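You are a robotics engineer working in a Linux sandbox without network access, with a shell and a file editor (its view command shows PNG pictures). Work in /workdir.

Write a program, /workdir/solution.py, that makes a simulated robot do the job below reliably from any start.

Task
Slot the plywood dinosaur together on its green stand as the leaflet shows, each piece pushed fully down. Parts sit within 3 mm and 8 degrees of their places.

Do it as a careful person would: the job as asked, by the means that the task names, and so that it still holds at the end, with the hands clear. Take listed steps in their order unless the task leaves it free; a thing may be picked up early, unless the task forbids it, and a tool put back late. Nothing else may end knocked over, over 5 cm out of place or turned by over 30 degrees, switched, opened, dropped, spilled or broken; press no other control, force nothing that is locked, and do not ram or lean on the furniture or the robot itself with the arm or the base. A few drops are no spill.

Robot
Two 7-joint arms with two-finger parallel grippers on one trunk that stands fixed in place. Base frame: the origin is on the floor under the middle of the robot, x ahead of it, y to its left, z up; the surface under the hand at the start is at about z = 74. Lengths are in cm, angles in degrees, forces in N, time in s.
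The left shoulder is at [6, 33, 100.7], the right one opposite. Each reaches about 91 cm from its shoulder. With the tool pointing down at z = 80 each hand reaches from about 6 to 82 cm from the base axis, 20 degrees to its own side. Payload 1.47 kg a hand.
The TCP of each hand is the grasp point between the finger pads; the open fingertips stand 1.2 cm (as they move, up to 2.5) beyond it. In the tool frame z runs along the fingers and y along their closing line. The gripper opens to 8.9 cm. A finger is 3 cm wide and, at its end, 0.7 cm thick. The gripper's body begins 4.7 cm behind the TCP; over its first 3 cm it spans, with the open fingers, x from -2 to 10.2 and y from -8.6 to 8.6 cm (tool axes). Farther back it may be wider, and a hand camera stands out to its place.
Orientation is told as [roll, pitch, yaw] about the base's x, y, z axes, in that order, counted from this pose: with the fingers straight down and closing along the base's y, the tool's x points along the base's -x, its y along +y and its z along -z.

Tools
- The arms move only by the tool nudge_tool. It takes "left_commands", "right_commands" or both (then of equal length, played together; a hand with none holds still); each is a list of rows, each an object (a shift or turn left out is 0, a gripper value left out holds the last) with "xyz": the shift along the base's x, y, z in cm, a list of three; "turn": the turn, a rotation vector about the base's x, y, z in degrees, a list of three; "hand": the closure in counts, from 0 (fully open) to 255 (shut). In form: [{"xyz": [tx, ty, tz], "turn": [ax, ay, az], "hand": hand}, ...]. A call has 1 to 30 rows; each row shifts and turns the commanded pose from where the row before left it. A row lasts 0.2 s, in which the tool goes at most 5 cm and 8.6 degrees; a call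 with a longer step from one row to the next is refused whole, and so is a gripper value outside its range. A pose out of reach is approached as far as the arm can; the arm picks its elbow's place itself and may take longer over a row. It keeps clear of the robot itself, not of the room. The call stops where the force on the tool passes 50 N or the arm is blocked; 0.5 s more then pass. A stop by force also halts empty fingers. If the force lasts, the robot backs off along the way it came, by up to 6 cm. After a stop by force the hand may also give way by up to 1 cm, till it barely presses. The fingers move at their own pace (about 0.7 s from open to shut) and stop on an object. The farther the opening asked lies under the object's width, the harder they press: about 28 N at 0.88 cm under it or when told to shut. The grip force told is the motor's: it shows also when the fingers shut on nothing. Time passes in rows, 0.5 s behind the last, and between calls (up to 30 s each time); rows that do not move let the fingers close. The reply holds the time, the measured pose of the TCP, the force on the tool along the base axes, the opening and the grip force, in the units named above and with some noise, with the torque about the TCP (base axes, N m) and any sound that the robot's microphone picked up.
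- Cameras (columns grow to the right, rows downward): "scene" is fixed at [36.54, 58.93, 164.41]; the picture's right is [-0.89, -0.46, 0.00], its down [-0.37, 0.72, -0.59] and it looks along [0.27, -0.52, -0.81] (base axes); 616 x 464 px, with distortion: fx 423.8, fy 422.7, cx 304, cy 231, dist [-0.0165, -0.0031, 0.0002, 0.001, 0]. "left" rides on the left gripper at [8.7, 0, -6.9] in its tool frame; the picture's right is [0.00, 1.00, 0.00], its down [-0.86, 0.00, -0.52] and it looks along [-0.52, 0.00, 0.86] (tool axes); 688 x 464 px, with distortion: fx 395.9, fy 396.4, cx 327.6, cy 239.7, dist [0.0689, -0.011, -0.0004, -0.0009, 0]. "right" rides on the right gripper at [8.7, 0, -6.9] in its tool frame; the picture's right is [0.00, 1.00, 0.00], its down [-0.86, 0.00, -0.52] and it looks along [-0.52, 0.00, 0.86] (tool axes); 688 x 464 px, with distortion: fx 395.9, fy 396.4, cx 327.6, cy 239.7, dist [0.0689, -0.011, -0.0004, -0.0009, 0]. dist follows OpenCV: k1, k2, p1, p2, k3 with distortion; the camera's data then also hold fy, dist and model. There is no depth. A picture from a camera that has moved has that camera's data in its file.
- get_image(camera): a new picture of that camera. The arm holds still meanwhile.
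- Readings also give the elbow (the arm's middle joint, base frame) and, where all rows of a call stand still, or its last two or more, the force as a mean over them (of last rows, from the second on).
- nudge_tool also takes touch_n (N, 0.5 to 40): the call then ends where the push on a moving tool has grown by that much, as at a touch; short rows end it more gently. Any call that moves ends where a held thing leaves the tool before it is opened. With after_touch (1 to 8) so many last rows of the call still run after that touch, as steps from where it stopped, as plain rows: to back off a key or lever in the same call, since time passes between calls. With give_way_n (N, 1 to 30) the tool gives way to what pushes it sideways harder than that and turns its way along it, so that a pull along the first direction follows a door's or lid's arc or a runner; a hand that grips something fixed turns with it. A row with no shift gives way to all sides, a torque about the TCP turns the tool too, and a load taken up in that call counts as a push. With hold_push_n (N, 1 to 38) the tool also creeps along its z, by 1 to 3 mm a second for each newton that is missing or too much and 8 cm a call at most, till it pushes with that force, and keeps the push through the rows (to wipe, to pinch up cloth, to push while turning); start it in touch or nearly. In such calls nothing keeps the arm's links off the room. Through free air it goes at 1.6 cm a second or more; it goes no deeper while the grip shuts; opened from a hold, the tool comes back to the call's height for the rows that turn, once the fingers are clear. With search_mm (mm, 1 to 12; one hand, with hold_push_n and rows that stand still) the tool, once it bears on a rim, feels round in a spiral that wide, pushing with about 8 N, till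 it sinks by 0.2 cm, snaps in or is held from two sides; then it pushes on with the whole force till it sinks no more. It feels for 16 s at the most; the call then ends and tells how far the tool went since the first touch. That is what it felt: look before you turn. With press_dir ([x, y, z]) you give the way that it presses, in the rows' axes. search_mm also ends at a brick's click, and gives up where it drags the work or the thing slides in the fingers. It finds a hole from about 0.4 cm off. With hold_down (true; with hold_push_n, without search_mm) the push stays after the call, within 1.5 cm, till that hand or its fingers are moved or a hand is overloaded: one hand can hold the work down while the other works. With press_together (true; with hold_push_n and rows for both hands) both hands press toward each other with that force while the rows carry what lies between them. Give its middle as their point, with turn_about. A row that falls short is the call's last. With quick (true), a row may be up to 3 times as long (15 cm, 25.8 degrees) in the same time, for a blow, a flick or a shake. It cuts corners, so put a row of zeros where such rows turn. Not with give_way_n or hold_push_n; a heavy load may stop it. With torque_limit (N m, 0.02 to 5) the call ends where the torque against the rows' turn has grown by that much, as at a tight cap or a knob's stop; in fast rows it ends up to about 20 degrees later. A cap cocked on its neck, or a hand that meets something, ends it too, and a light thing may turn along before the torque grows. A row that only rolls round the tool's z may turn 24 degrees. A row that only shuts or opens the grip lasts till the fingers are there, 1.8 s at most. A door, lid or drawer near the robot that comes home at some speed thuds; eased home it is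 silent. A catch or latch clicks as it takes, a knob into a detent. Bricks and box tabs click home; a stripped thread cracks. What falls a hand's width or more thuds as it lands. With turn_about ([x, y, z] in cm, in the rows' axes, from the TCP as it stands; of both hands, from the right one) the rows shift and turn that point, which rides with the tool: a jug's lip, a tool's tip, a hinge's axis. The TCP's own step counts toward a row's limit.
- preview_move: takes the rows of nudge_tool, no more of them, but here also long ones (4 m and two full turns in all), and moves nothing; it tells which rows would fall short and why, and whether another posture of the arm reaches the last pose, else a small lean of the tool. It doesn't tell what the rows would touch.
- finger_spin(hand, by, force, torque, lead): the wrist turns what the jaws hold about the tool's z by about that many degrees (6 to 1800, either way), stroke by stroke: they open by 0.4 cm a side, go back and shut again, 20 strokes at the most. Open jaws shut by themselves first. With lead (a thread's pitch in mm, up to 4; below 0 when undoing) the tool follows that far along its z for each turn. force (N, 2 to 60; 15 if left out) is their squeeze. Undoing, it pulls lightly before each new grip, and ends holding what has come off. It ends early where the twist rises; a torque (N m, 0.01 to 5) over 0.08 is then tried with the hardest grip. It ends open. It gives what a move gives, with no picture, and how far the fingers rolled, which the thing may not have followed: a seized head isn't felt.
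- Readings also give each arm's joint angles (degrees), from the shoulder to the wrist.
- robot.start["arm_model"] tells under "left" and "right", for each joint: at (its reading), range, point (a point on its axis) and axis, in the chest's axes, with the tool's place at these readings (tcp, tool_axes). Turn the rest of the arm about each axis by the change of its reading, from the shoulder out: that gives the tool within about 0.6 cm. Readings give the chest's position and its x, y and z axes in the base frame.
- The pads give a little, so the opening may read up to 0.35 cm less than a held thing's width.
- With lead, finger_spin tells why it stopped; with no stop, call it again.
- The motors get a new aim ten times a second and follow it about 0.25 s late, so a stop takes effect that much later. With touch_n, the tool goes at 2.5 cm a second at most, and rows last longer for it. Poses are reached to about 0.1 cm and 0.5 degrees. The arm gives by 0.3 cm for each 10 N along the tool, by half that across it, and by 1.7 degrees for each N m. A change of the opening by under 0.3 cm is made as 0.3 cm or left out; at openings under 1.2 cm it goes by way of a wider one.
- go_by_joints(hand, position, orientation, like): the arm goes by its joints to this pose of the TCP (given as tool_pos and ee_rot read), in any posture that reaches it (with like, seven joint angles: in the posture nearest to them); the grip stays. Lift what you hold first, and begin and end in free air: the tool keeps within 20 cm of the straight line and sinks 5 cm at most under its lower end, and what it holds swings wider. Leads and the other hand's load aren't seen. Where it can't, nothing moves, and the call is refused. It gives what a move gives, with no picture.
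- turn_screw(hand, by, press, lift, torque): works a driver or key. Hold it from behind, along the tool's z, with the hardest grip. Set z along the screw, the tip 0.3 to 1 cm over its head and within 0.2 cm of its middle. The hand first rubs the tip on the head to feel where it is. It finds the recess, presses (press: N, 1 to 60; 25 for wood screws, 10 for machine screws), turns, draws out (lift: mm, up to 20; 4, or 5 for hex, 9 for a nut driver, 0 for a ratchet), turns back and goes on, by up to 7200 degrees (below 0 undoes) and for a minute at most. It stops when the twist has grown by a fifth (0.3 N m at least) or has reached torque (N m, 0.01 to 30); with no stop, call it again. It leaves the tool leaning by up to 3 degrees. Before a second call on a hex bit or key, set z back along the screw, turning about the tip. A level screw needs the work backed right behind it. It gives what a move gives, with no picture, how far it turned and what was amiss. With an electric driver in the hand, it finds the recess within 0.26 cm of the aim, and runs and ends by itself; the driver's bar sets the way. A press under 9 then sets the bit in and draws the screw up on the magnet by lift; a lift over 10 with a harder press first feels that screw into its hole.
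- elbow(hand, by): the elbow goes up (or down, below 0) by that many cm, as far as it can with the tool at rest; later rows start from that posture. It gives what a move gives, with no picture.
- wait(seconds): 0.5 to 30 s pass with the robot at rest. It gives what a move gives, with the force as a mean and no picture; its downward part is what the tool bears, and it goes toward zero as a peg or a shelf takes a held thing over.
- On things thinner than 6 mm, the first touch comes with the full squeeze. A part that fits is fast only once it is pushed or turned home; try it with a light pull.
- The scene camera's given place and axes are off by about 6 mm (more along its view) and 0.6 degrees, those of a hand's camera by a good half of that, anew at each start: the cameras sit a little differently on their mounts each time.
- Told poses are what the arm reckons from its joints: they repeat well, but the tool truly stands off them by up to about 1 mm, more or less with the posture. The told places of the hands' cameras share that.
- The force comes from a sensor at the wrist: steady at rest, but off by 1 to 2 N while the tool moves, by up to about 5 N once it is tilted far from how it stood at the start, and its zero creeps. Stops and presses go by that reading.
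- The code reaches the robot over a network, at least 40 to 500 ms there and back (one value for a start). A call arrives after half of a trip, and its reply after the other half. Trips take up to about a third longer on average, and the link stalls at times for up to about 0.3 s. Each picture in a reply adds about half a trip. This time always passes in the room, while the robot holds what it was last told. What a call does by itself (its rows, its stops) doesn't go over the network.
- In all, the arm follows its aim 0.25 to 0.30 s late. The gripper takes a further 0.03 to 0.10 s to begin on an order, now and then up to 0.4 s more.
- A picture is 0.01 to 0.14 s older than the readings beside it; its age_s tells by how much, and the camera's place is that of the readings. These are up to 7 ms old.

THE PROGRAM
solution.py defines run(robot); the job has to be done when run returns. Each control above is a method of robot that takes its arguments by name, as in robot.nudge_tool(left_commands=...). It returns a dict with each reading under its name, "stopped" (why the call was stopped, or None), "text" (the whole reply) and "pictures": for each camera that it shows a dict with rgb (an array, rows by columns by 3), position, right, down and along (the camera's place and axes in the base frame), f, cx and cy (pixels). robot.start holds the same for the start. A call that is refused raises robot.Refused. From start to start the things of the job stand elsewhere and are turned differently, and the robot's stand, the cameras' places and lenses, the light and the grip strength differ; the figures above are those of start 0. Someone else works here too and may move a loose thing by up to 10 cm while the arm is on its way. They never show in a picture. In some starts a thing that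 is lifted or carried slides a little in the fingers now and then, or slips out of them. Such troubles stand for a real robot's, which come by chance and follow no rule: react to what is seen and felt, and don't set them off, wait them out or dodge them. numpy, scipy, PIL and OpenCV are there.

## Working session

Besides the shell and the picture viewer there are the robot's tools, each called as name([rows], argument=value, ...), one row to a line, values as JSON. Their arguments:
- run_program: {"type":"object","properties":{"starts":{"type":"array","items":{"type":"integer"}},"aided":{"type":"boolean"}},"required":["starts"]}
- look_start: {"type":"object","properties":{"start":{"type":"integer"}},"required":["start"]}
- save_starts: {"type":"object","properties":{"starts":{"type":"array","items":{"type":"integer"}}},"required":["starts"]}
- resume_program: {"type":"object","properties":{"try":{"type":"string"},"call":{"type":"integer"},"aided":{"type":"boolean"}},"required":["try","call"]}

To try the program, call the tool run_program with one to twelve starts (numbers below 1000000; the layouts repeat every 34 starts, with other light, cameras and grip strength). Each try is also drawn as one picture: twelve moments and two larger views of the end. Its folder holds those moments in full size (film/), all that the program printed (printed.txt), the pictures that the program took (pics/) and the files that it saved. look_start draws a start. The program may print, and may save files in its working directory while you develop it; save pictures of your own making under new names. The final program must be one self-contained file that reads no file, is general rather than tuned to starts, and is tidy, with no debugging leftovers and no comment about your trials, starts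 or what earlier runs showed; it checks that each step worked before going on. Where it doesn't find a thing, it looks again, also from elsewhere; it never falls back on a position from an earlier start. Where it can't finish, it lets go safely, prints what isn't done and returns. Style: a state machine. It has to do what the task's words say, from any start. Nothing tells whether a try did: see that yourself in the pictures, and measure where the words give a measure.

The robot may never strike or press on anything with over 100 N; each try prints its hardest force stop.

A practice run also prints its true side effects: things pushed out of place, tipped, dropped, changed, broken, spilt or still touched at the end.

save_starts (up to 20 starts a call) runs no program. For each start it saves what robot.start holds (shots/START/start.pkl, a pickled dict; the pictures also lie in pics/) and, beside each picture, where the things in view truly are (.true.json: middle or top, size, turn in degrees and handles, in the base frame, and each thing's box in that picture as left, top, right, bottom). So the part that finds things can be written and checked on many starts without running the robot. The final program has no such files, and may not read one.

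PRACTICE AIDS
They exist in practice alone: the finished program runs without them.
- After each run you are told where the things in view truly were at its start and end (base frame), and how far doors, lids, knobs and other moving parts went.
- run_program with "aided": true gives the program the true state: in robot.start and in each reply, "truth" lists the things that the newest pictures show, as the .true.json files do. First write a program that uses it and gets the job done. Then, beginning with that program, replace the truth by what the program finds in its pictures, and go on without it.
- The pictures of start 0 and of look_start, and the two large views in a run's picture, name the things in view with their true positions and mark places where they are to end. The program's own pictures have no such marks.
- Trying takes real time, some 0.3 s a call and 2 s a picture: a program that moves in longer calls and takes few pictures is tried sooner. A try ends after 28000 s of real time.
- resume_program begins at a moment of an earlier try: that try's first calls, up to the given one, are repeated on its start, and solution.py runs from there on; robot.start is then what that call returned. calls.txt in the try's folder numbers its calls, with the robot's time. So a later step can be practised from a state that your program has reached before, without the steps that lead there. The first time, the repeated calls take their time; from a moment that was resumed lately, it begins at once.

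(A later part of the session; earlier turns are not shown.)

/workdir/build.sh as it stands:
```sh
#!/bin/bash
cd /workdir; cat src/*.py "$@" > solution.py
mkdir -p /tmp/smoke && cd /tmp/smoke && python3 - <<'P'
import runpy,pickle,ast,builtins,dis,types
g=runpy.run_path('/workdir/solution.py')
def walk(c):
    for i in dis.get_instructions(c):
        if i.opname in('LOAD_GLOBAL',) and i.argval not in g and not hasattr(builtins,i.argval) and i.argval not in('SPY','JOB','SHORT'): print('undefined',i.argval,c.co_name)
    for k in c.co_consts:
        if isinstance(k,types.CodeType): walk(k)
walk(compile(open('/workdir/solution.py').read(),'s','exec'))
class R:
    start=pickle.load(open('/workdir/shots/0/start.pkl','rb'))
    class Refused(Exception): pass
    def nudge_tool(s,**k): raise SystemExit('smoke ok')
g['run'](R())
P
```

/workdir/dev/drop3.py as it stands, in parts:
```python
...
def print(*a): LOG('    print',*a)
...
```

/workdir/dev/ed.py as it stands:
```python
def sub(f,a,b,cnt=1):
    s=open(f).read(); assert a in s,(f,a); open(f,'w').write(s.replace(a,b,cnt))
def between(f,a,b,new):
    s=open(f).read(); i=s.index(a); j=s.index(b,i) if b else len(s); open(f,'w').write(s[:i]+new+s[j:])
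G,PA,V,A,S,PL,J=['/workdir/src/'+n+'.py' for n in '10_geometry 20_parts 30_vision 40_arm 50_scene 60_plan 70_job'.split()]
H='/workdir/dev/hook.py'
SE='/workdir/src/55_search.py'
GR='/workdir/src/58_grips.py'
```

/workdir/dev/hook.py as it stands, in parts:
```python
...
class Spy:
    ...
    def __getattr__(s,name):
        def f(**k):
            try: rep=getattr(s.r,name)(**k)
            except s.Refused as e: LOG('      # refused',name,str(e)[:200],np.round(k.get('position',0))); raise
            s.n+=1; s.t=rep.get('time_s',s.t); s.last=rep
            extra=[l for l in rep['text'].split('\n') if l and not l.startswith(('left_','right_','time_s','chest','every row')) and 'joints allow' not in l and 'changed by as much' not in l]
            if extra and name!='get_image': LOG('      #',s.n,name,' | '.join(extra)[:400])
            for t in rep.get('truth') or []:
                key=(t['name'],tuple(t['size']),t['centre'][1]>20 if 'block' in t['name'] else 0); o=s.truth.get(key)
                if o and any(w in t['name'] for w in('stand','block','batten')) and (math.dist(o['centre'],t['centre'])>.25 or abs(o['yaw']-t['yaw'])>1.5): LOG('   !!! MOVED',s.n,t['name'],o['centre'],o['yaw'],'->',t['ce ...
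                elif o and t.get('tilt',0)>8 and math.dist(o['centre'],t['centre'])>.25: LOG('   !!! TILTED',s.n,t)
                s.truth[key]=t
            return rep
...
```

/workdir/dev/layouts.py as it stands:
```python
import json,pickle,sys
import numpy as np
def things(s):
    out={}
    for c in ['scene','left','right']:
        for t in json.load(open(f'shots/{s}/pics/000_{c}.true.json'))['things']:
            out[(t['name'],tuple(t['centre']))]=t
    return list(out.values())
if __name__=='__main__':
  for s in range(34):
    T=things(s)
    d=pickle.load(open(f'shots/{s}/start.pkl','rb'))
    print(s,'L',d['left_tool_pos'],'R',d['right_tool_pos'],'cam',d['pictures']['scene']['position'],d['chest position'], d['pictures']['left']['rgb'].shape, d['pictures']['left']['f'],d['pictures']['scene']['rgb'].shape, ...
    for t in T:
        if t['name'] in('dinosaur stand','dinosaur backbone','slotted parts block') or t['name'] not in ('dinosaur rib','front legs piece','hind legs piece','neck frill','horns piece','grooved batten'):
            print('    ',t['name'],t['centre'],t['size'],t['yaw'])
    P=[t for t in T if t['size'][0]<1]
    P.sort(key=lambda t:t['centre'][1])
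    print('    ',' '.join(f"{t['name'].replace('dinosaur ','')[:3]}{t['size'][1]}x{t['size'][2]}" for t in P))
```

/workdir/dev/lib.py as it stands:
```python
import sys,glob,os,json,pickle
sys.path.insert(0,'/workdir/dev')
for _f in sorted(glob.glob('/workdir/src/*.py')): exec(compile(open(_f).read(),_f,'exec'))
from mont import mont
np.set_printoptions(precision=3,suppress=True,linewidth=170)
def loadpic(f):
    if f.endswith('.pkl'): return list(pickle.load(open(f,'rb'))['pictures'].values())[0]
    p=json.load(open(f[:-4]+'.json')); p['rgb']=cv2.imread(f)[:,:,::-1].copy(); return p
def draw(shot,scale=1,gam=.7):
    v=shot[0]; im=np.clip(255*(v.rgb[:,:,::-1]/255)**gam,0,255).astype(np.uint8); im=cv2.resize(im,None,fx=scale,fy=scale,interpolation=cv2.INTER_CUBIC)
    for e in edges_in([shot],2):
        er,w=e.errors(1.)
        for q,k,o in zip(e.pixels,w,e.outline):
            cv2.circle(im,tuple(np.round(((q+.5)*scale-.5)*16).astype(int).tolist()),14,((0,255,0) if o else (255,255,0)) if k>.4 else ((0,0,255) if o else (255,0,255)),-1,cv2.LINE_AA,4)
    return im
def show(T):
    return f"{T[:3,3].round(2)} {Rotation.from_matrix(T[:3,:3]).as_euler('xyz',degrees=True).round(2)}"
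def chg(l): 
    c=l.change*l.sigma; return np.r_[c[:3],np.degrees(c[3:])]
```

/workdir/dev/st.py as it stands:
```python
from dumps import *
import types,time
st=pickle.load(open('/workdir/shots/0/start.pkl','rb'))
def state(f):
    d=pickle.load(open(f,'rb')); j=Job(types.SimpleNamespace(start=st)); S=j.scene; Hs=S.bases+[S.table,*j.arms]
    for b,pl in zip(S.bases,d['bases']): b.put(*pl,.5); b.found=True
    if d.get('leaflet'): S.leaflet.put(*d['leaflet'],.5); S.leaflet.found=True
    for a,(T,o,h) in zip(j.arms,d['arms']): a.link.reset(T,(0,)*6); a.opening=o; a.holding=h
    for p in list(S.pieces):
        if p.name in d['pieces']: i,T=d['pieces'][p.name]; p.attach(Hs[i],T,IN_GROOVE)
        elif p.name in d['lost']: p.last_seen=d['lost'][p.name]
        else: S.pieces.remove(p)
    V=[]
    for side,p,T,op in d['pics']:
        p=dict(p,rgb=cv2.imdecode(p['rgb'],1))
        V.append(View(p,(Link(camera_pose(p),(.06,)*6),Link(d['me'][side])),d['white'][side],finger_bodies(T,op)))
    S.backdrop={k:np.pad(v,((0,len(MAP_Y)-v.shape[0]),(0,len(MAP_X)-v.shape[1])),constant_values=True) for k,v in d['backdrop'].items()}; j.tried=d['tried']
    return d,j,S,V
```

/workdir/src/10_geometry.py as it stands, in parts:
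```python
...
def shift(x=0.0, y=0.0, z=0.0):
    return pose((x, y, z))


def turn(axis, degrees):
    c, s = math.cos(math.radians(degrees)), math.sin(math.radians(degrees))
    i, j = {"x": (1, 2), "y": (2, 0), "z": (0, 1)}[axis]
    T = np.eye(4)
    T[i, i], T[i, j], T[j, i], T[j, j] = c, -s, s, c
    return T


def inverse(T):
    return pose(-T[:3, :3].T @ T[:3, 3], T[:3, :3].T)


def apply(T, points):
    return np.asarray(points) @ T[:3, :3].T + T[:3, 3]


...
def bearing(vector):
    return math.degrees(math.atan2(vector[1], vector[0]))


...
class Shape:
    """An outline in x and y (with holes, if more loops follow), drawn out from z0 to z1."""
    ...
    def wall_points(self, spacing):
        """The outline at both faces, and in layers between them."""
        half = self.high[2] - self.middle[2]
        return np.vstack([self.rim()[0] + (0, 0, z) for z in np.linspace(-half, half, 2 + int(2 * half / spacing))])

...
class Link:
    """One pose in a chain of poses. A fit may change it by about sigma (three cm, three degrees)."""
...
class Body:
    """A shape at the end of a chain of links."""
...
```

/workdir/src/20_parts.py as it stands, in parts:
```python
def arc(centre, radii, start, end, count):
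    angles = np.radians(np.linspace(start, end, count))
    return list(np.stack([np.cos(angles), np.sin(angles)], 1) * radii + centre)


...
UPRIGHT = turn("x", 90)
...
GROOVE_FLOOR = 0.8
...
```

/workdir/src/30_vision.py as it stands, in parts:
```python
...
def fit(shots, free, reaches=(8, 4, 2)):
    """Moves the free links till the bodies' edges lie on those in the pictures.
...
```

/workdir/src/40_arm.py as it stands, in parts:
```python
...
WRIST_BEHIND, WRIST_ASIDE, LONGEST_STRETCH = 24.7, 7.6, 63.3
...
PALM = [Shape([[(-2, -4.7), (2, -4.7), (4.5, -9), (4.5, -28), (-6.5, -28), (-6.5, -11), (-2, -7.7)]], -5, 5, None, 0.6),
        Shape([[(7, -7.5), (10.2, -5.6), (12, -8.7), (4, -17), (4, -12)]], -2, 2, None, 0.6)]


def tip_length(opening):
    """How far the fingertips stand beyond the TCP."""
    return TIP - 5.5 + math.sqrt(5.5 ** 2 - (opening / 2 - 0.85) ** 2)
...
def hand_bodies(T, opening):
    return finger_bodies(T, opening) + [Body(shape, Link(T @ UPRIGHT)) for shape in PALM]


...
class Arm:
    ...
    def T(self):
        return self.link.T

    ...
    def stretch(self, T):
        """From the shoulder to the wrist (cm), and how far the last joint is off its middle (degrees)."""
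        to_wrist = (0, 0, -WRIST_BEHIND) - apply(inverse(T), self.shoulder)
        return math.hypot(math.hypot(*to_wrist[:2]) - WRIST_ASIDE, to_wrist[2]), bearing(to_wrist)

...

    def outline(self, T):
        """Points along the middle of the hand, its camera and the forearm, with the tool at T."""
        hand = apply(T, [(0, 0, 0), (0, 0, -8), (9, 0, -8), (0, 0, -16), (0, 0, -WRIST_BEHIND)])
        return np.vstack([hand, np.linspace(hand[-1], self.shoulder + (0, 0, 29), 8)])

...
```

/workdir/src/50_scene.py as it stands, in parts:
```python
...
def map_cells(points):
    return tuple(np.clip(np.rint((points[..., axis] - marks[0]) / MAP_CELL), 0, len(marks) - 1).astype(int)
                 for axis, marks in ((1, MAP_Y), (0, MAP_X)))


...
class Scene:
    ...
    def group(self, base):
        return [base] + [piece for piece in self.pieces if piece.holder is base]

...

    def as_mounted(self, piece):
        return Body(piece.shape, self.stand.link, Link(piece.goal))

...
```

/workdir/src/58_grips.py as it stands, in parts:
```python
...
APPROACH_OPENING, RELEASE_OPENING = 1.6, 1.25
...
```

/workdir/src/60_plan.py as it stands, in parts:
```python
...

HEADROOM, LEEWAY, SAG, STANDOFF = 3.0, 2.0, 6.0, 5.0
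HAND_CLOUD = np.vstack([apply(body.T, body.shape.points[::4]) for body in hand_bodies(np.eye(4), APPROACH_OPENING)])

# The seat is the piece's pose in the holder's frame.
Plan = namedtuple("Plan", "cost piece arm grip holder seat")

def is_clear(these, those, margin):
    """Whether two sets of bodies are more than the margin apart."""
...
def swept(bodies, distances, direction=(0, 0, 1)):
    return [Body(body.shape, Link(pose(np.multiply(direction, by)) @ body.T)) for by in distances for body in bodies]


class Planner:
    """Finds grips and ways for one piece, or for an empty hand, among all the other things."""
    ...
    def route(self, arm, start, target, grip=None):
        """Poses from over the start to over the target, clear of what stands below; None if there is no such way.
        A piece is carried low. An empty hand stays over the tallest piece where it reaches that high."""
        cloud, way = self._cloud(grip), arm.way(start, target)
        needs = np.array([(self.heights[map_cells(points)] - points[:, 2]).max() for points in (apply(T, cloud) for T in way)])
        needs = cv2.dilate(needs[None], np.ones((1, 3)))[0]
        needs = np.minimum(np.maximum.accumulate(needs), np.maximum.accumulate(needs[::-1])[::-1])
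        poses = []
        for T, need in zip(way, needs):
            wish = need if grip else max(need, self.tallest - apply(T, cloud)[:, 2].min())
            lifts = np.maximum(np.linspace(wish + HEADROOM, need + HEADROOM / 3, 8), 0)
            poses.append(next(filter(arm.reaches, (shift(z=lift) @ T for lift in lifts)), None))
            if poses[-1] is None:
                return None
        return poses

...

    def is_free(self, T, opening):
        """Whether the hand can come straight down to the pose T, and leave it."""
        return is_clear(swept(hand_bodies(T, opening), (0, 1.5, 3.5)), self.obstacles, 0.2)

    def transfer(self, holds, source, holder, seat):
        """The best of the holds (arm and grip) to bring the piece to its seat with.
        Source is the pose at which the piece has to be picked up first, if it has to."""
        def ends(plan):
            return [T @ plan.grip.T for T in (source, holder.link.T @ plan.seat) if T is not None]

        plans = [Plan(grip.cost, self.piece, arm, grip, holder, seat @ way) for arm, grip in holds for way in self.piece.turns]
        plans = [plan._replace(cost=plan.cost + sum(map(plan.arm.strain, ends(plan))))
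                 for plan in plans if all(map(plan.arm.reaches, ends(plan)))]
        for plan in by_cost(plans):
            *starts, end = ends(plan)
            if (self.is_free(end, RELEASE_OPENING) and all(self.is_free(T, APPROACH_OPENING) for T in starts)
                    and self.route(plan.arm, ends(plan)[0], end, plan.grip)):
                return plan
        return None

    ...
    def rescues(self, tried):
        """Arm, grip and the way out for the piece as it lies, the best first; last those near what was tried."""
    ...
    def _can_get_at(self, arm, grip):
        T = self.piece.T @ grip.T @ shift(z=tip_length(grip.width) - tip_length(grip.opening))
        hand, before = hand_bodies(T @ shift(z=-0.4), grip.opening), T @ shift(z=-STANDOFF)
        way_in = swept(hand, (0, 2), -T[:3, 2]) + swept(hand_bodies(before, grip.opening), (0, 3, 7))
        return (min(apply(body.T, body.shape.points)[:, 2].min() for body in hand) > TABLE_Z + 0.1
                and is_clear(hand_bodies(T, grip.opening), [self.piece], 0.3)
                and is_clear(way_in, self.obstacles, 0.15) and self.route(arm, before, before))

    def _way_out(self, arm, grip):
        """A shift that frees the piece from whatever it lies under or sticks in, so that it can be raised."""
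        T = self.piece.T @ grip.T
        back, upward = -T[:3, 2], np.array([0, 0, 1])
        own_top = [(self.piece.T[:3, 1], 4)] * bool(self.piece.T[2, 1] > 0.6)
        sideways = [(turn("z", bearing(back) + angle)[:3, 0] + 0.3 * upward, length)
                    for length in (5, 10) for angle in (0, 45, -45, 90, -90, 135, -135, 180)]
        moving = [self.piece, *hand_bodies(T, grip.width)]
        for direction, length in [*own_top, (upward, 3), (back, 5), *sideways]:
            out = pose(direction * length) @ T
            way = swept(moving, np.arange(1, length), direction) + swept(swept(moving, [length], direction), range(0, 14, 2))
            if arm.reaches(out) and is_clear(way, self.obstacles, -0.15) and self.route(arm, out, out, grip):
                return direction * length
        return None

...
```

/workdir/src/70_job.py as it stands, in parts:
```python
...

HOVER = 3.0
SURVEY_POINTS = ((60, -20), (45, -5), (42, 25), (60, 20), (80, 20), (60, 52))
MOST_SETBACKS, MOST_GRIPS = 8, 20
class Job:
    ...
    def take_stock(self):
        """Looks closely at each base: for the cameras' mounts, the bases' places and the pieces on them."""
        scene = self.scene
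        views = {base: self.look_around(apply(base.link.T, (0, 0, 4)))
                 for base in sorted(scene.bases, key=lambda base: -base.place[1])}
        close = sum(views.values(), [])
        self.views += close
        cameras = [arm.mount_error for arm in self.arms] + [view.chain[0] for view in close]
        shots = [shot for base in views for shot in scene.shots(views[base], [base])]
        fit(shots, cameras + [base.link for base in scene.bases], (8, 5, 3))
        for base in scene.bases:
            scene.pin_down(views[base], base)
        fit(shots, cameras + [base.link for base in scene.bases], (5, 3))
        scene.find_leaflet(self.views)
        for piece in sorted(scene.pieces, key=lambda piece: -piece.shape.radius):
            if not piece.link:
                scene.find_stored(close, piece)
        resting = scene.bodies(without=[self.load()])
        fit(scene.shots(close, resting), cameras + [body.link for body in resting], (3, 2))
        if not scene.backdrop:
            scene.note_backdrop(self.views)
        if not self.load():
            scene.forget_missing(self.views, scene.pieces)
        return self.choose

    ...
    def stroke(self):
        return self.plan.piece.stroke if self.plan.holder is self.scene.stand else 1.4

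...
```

View /workdir/start0/pics/000_scene.png

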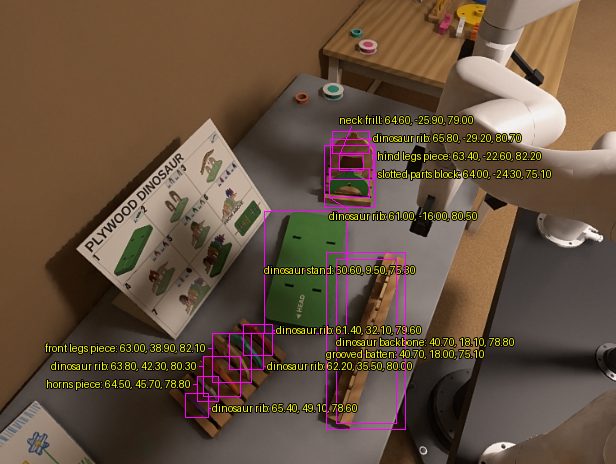

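```bash
cd /workdir && export OMP_NUM_THREADS=1 OPENBLAS_NUM_THREADS=1 && python3 dev/t_plan.py > /tmp/plan_before.txt; python3 - <<'P'
exec(open('dev/ed.py').read())
sub(A,"""-2, 2, None, 0.6)]

""","""-2, 2, None, 0.6)]
# The wrist as seen along its axis, with x up the forearm.
WRIST = Shape([arc((0, 0), (4.3, 4.3), 90, 270, 7) + [(16, -4.3), (16, 4.3)]], -9.3, 9.3, None, 1.0)

""")
sub(A,"""    def outline(self, T):""",'''    def wrist(self, T):
        """The body of the wrist, with the tool at T."""
        joint = T @ turn("z", self.stretch(T)[1]) @ shift(-WRIST_ASIDE, 0, -WRIST_BEHIND) @ UPRIGHT
        return Body(WRIST, Link(joint @ turn("z", bearing(apply(inverse(joint), self.shoulder + (0, 0, 40))))))

    def bodies(self, T, opening):
        return hand_bodies(T, opening) + [self.wrist(T)]

    def outline(self, T):''')
sub(PL,'''    def is_free(self, T, opening):
        """Whether the hand can come straight down to the pose T, and leave it."""
        return is_clear(swept(hand_bodies(T, opening), (0, 1.5, 3.5)), self.obstacles, 0.2)''','''    def is_free(self, arm, T, opening):
        """Whether the hand can come straight down to the pose T, and leave it."""
        return is_clear(swept(arm.bodies(T, opening), (0, 1.5, 3.5)), self.obstacles, 0.2)''')
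sub(PL,'''            if (self.is_free(end, RELEASE_OPENING) and all(self.is_free(T, APPROACH_OPENING) for T in starts)
                    and self.route(plan.arm, ends(plan)[0], end, plan.grip)):''','''            hover = shift(z=self.scene.stroke(self.piece, holder) + HOVER + 0.5) @ end
            if (self.is_free(plan.arm, end, RELEASE_OPENING) and self.route(plan.arm, ends(plan)[0], hover, plan.grip)
                    and all(self.is_free(plan.arm, T, APPROACH_OPENING) for T in starts)):''')
sub(PL,"HEADROOM, LEEWAY, SAG, STANDOFF = 3.0, 2.0, 6.0, 5.0","HEADROOM, LEEWAY, SAG, STANDOFF, HOVER = 3.0, 2.0, 6.0, 5.0, 3.0")
sub(J,"HOVER = 3.0\n","")
sub(J,"return self.plan.piece.stroke if self.plan.holder is self.scene.stand else 1.4","return self.scene.stroke(self.plan.piece, self.plan.holder)")
sub(S,"""    def as_mounted(self, piece):""",'''    def stroke(self, piece, holder):
        """How far the piece goes down from the mouth of its slot or groove."""
        return piece.stroke if holder is self.stand else holder.size[2] - GROOVE_FLOOR

    def as_mounted(self, piece):''')
sub(PL,"""        needs = np.array([(self.heights[map_cells(points)] - points[:, 2]).max() for points in (apply(T, cloud) for T in way)])
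""","""        clouds = (np.vstack([apply(T, cloud), apply(arm.wrist(T).T, WRIST_CLOUD)]) for T in way)
        needs = np.array([(self.heights[map_cells(points)] - points[:, 2]).max() for points in clouds])
""")
sub(PL,"""
# The seat is the piece's pose""","""WRIST_CLOUD = WRIST.wall_points(LEEWAY)

# The seat is the piece's pose""")
sub(PL,"hand, before = hand_bodies(T @ shift(z=-0.4), grip.opening)","hand, before = arm.bodies(T @ shift(z=-0.4), grip.opening)")
sub(PL,"swept(hand_bodies(before, grip.opening), (0, 3, 7))","swept(arm.bodies(before, grip.opening), (0, 3, 7))")
sub(PL,"moving = [self.piece, *hand_bodies(T, grip.width)]","moving = [self.piece, *arm.bodies(T, grip.width)]")
sub(J,"""        self.views += close
        cameras = [arm.mount_error for arm in self.arms] + [view.chain[0] for view in close]
        shots = [shot for base in views for shot in scene.shots(views[base], [base])]
""","""        shots = scene.shots(self.views, scene.bases) + [shot for base in views for shot in scene.shots(views[base], [base])]
        self.views += close
        cameras = [arm.mount_error for arm in self.arms] + [view.chain[0] for view in self.views]
""")
sub(J,"""        fit(scene.shots(close, resting), cameras""","""        fit(scene.shots(self.views, resting), cameras""")
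P
python3 dev/t_plan.py > /tmp/plan_after.txt; diff <(sed 's/ [0-9.]*$//' /tmp/plan_before.txt) <(sed 's/ [0-9.]*$//' /tmp/plan_after.txt); cat dev/t_rescue.py
```

```text
5,8c5,8
< 4 fro:l10 hin:l10 red:l10>BL gre:l10>BL bac:l10 ora:l0 red:l10 tea:l10 gre:l10 yel:l15 pin:l10 pur:l10 blu:l15 hor:l10 fri:l15
< 5 fro:l10 hin:r25 bac:l10 ora:l0 red:l10 tea:l10 gre:l25 yel:r45 pin:r20 pur:l15 blu:r25 hor:l10 fri:l40
< 6 fro:l10 hin:r10 bac:l10 ora:l0 red:l10 tea:l10 gre:r15 yel:r20 pin:r10 pur:l10 blu:r10 hor:l10 fri:l30
< 7 fro:l10 hin:l35 bac:l10 ora:l10 red:l10 tea:l10 gre:l20 yel:r15>BA yel:l10 pin:r20 pur:l10 blu:r15>BA blu:l10 hor:l10 fri:l40
---
> 4 fro:l10 hin:l10 red:l10>BL gre:l10>BL bac:l10 ora:l0 red:l10 tea:l10 gre:l10 yel:l10 pin:l10 pur:l10 blu:l15 hor:l10 fri:l15
> 5 fro:l10 hin:r25 bac:l10 ora:l0 red:l10 tea:l10 gre:l25 yel:r45 pin:r20 pur:l15 blu:r30 hor:l10 fri:l40
> 6 fro:l10 hin:r10 bac:l10 ora:l0 red:l10 tea:l10 gre:r20 yel:r20 pin:r10 pur:l10 blu:r10 hor:l10 fri:l30
> 7 fro:l10 hin:l30 bac:l10 ora:l10 red:l10 tea:l10 gre:l20 yel:r15>BA yel:l10 pin:l20 pur:l10 blu:r15>BA blu:l10 hor:l10 fri:l40
10c10
< 9 fro:l10 hin:r20 bac:l10 ora:l10 red:l10 tea:l10 gre:l20 yel:r50 pin:r20 pur:l15 blu:r25 hor:l10 fri:l45
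---
> 9 fro:l10 hin:r25 bac:l10 ora:l10 red:l10 tea:l10 gre:l20 yel:r50 pin:r20 pur:l15 blu:r25 hor:l10 fri:l45
13c13
< 12 fro:l10 hin:r25 bac:l25 ora:l15 red:l15 tea:l15 gre:l20 yel:l40 pin:r10 pur:l15 blu:r25 hor:l10 fri:l30
---
> 12 fro:l10 hin:r25 bac:l30 ora:l15 red:l15 tea:l15 gre:l20 yel:l40 pin:r15 pur:l15 blu:r25 hor:l10 fri:l30
16c16
< 15 fro:l10 hin:r25 bac:l10 ora:l10 red:l10 tea:l10 gre:l25 yel:r50 pin:r20 pur:l15 blu:r30 hor:l10 fri:r10>BA fri:l10
---
> 15 fro:l10 hin:r30 bac:l10 ora:l10 red:l10 tea:l10 gre:l25 yel:r50 pin:r20 pur:l15 blu:r30 hor:l10 fri:r10>BA fri:l10
23c23
< 22 fro:l15 hin:r25 bac:l10 ora:l25 red:l10>BA red:r35 tea:l10 gre:l20 yel:r40 pin:l25 pur:l0 blu:r10>BA blu:l10 hor:l10>BA hor:r35 fri:r40
---
> 22 fro:l20 hin:r30 bac:l10 ora:l25 red:l10>BA red:r35 tea:l10 gre:l20 yel:r40 pin:l25 pur:l0 blu:r10>BA blu:l10 hor:l10>BA hor:r35 fri:r40
25,26c25,26
< 24 fro:l15 hin:r20 bac:l10 ora:l20 red:l30 tea:l10 gre:l20 yel:r25 pin:l20 pur:l0 blu:r25 hor:l10>BA hor:r20 fri:r20
< 25 fro:l10 hin:l10 red:l10>BL bac:l25 ora:l0 red:l10 tea:l10 gre:l10 yel:l30 pin:r10 pur:l10 blu:r20 hor:l10 fri:l15
---
> 24 fro:l15 hin:r20 bac:l10 ora:l20 red:l35 tea:l10 gre:l20 yel:r25 pin:l20 pur:l0 blu:r25 hor:l10>BA hor:r20 fri:r20
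> 25 fro:l10 hin:l10 red:l10>BL bac:l25 ora:l0 red:l10 tea:l10 gre:l10 yel:l25 pin:r10 pur:l10 blu:r20 hor:l10 fri:l15
34c34
< 33 fro:l10 hin:r15 gre:r10>BL bac:l10 ora:l0 red:l10 tea:l10 gre:r25 yel:r25 pin:r10 pur:l15 blu:r15 hor:l10 fri:r45
---
> 33 fro:l10 hin:r15 gre:r10>BL bac:l10 ora:l0 red:l10 tea:l10 gre:r25 yel:r30 pin:r10 pur:l15 blu:r15 hor:l10 fri:r45
from dumps import *
import time,types
st=pickle.load(open('shots/0/start.pkl','rb'))
for dirn in sys.argv[1:]:
  for f in sorted(glob.glob(f'runs/{dirn}/found_*.pk')):
    d=pickle.load(open(f.replace('found','drop')+'l','rb')); T=pickle.load(open(f,'rb'))[d['piece']]
    if T is None or d['true']['centre'][2]<70: continue
    j=Job(types.SimpleNamespace(start=st)); S=j.scene
    for b,(x,y,yaw) in zip(S.bases,d['bases']): b.put(x,y,yaw,.5); b.found=True
    for p in S.pieces:
        if p.name==d['piece']: piece=p; p.attach(S.table,T,AT_REST)
        elif p.name in d['pieces']: i,X=d['pieces'][p.name]; p.attach(S.bases[i],X,IN_GROOVE)
    t=time.time(); r=next(Planner(S,j.arms,piece).rescues([]),None); out=f'{time.time()-t:.1f}s'
    if r:
        arm,g,w=r; X=piece.T@g.T; out+=f' {arm.side[0]} cost {g.cost:.1f} w {g.width:.1f} at {apply(g.T,(0,0,2))[:2].round(1)} lean {math.degrees(math.acos(min(1,-X[2,2]))):.0f} out {w.round(0)}'
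        arm.link.reset(X,(0,)*6); arm.opening=g.width; arm.holding=True; piece.attach(arm,inverse(g.T),IN_HAND)
        t=time.time(); P,h=j.planner_for(arm)
        if P.direct([(arm,h)]): out+=' direct'
        elif P.relay([(arm,h)]): out+=' relay'
        else:
            g2=P.second_grip(arm,j.other(arm))
            out+=' NO2' if not g2 else f' 2nd {apply(g2.T,(0,0,1.5))[:2].round(1)} {"C" if is_centred(g2,piece) else "flank"} meet {len(P.meetings(arm,j.other(arm),g2))}'
        out+=f' {time.time()-t:.1f}s'
    else: out+=' NONE'
    print(f[14:-3].replace('/found',''),piece.name,piece.middle.round(0),d['true']['tilt'],out,flush=True)
```

```bash
cd /workdir && export OMP_NUM_THREADS=1 OPENBLAS_NUM_THREADS=1 && sed -i 's/j.other(arm)/arm.other/g' dev/t_rescue.py && cat > dev/t_gather.py <<'P'
from st import *
for f in sys.argv[1:]:
    d,j,S,V=state(f); piece=S.group(S.table)[1]; t=time.time()
    print(f,piece.name,show(piece.T))
    for arm,g,w in itertools.islice(Planner(S,j.arms,piece).rescues([]),4):
        X=piece.T@g.T; print(f'  {arm.side[0]} cost {g.cost:.1f} w {g.width:.1f} at {apply(g.T,(0,0,2))[:2].round(1)} lean {math.degrees(math.acos(min(1,-X[2,2]))):.0f} out {w.round(0)}',round(time.time()-t))
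P
python3 dev/t_gather.py runs/022_start4/state_0404_gather.pkl runs/022_start4/state_0551_gather.pkl; timeout 560 python3 dev/t_rescue.py '017_start*' | cut -c1-130
```

```text
runs/022_start4/state_0404_gather.pkl pink rib [81.03  5.08 74.29] [ 179.95    0.63 -130.28]
runs/022_start4/state_0551_gather.pkl pink rib [82.28  7.49 74.28] [ 179.86    0.19 -118.47]
22_05 red rib [77. 35. 74.] 90 0.5s l cost 1.7 w 8.0 at [-0.   1.8] lean 1 out [0 0 3] 2nd [0.  9.4] C meet 84 1.4s
22_06 teal rib [67. 19. 90.] 17 0.5s l cost 0.4 w 0.6 at [-0.2  8.8] lean 26 out [ 1. -1.  4.] relay 0.7s
22_07 green rib [69. 17. 90.] 20 0.5s l cost 0.0 w 0.6 at [-0.1  9.7] lean 22 out [-1.  1.  4.] relay 0.6s
22_08 yellow rib [56. 10. 74.] 90 0.7s r cost 2.9 w 4.2 at [2.6 7. ] lean 0 out [0 0 3] 2nd [ 0.  10.6] C meet 19 1.2s
22_09 pink rib [71.  1. 76.] 60 0.3s r cost 0.7 w 4.4 at [0.  1.7] lean 29 out [0 0 3] 2nd [0.  6.2] C meet 31 1.3s
22_10 purple rib [79. 46. 74.] 90 0.3s l cost 1.4 w 5.6 at [0.1 3.5] lean 20 out [0 0 3] 2nd [0.  6.5] C meet 89 2.8s
22_11 blue rib [ 70. -24.  79.] 0 0.3s r cost 0.0 w 0.6 at [0.1 7. ] lean 10 out [-0. -0.  4.] relay 1.2s
5_01 front legs [57. 22. 80.] 71 0.6s l cost 1.1 w 2.8 at [-3.3  7.6] lean 21 out [0 0 3] 2nd [ 0.  12.2] C meet 39 1.2s
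5_02 hind legs [ 74. -10.  82.] 45 0.6s r cost 1.9 w 2.8 at [4.3 7.7] lean 26 out [0 0 3] 2nd [ 0.  12.3] C meet 40 0.5s
5_03 backbone [61. 16. 80.] 4 1.0s l cost 0.0 w 0.6 at [0.1 5. ] lean 6 out [ 0. -0.  4.] direct 0.0s
5_04 orange rib [60. 49. 82.] 8 12.0s NONE
5_05 red rib [67. 25. 78.] 90 0.4s l cost 1.7 w 8.0 at [-0.   2.7] lean 8 out [0 0 3] 2nd [0.  8.4] C meet 85 1.4s
5_08 yellow rib [69. 10. 77.] 90 0.5s l cost 2.9 w 4.2 at [2.6 7. ] lean 0 out [0 0 3] 2nd [ 0.  10.6] C meet 73 1.2s
5_10 purple rib [56. 61. 80.] 27 0.4s l cost 1.9 w 5.6 at [0.  1.2] lean 14 out [0 0 3] NO2 1.3s
5_11 blue rib [72. -8. 79.] 121 0.3s r cost 1.9 w 7.0 at [0.2 3.5] lean 41 out [0 0 3] 2nd [0.  7.5] C meet 88 1.2s
5_13 frill [70. 10. 77.] 90 0.4s l cost 1.7 w 7.9 at [3.1 3.9] lean 0 out [0 0 3] 2nd [0.  6.5] C meet 56 0.7s
6_01 front legs [69. 45. 82.] 0 0.6s l cost 0.0 w 0.6 at [ 0.1 11.7] lean 10 out [-0. -0.  4.] direct 0.0s
6_03 backbone [46. 17. 76.] 110 5.0s l cost 3.2 w 4.2 at [-11.1   3.5] lean 20 out [0 0 3] 2nd [0.  5.5] C meet 42 2.4s
6_05 red rib [68. 38. 80.] 0 0.3s l cost 0.0 w 0.6 at [0.1 7.9] lean 10 out [0. 0. 4.] direct 0.0s
6_07 green rib [73. -1. 74.] 90 0.4s l cost 2.7 w 4.5 at [2.5 6.8] lean 35 out [0 0 3] 2nd [-1.1  7.3] C meet 77 1.2s
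6_08 yellow rib [ 65. -22.  81.] 25 0.3s r cost 0.0 w 0.6 at [ 0.1 10.1] lean 27 out [0 0 3] relay 0.5s
6_09 pink rib [ 66. -14.  78.] 1 0.2s r cost 0.0 w 0.6 at [0.1 4.9] lean 10 out [-0. -0.  4.] direct 0.0s
6_10 purple rib [70. 56. 79.] 0 0.2s l cost 0.0 w 0.6 at [0.1 6. ] lean 10 out [-0. -0.  4.] direct 0.0s
6_11 blue rib [ 54. -32.  75.] 100 0.3s r cost 0.7 w 7.0 at [-0.   1.4] lean 18 out [0 0 3] 2nd [0.  7.5] C meet 28 1.1s
7_02 hind legs [81. 18. 76.] 100 0.6s l cost 2.4 w 2.7 at [4.1 8.9] lean 25 out [0 0 3] 2nd [ 0.  12.3] C meet 75 1.3s
7_03 backbone [49. 24. 77.] 90 2.1s l cost 0.4 w 4.7 at [-3.6  5.3] lean 1 out [0 0 3] 2nd [0.  5.5] C meet 20 2.1s
7_04 orange rib [83. 23. 76.] 101 0.5s l cost 6.3 w 3.9 at [-1.9  6.3] lean 39 out [0 0 3] 2nd [0.  9.8] C meet 32 1.5s
7_05 red rib [70. 33. 77.] 90 0.5s l cost 1.7 w 8.0 at [-0.   2.7] lean 0 out [0 0 3] 2nd [0.  8.4] C meet 74 1.4s
7_06 teal rib [54. 34. 77.] 89 0.4s l cost 2.2 w 0.6 at [2.1 4.8] lean 58 out [0 0 3] 2nd [0.  9.2] C meet 68 1.5s
7_07 green rib [63.  0. 75.] 100 2.4s r cost 6.1 w 2.9 at [-4.5  3.9] lean 26 out [0 0 3] 2nd [ 0.  10.1] C meet 34 1.3s
7_08 yellow rib [ 75. -14.  81.] 0 0.4s r cost 0.1 w 0.6 at [-0.1 10.1] lean 15 out [-0. -0.  4.] relay 0.3s
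7_09 pink rib [72. -4. 78.] 0 0.2s r cost 0.1 w 0.6 at [-0.1  5. ] lean 15 out [-0.  0.  4.] relay 0.4s
7_10 purple rib [60. 32. 74.] 90 1.1s l cost 4.1 w 1.1 at [ 1.9 -0.9] lean 0 out [0 0 3] 2nd [0.  6.5] C meet 89 1.3s
7_11 blue rib [ 85. -14.  75.] 100 0.4s NONE
7_12 horns [70. 51. 80.] 1 0.3s l cost 0.4 w 0.6 at [0.9 5.3] lean 11 out [-0. -0.  4.] direct 0.0s
7_13 frill [80. 12. 76.] 109 0.3s l cost 2.6 w 7.9 at [-0.5  4. ] lean 31 out [0 0 3] 2nd [1.7 5.2] flank meet 39 2.0s
8_05 red rib [54. 41. 79.] 1 0.4s l cost 0.0 w 0.6 at [0.1 7.9] lean 10 out [-0. -0.  4.] direct 0.0s
8_06 teal rib [52. 32. 77.] 85 0.7s l cost 3.1 w 4.4 at [-2.3  5.9] lean 26 out [0 0 3] 2nd [1.4 7.4] flank meet 48 1.3s
8_07 green rib [65.  2. 80.] 0 0.4s l cost 0.0 w 0.6 at [-0.1  9.7] lean 10 out [0. 0. 4.] direct 0.0s
8_08 yellow rib [58. 15. 81.] 138 0.5s l cost 3.2 w 0.6 at [-3.7  7.4] lean 18 out [0 0 3] 2nd [ 0.  10.6] C meet 52 1.0s
8_10 purple rib [69. 72. 78.] 0 0.2s l cost 0.1 w 0.6 at [-0.1  6. ] lean 15 out [-0. -0.  4.] direct 0.0s
8_13 frill [53.  7. 76.] 106 0.5s r cost 1.7 w 7.9 at [-3.1  3.9] lean 23 out [0 0 3] 2nd [0.  6.5] C meet 23 0.3s
9_05 red rib [68. 46. 80.] 0 0.3s l cost 0.0 w 0.6 at [0.1 7.9] lean 10 out [0. 0. 4.] relay 0.5s
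9_06 teal rib [68. 15. 90.] 2 0.3s l cost 0.0 w 0.6 at [-0.1  8.7] lean 11 out [-0.  0.  4.] relay 0.5s
9_07 green rib [73.  0. 77.] 89 0.8s r cost 3.9 w 4.3 at [1.  7.3] lean 37 out [ 5. -1.  2.] 2nd [-1.6  7.1] C meet 39 1.8s
9_08 yellow rib [71. -4. 77.] 89 6.1s NONE
9_09 pink rib [69.  4. 86.] 45 0.2s r cost 0.0 w 0.6 at [-0.1  4.9] lean 45 out [ 0. -3.  3.] relay 0.5s
9_13 frill [81. 41. 74.] 90 0.7s NONE
```

```bash
cd /workdir && python3 - <<'P'
exec(open('dev/ed.py').read())
sub(H,"'chest','every row'","'chest','every row','hardest press'")
P
./build.sh dev/hook.py
```

```text
smoke ok
```

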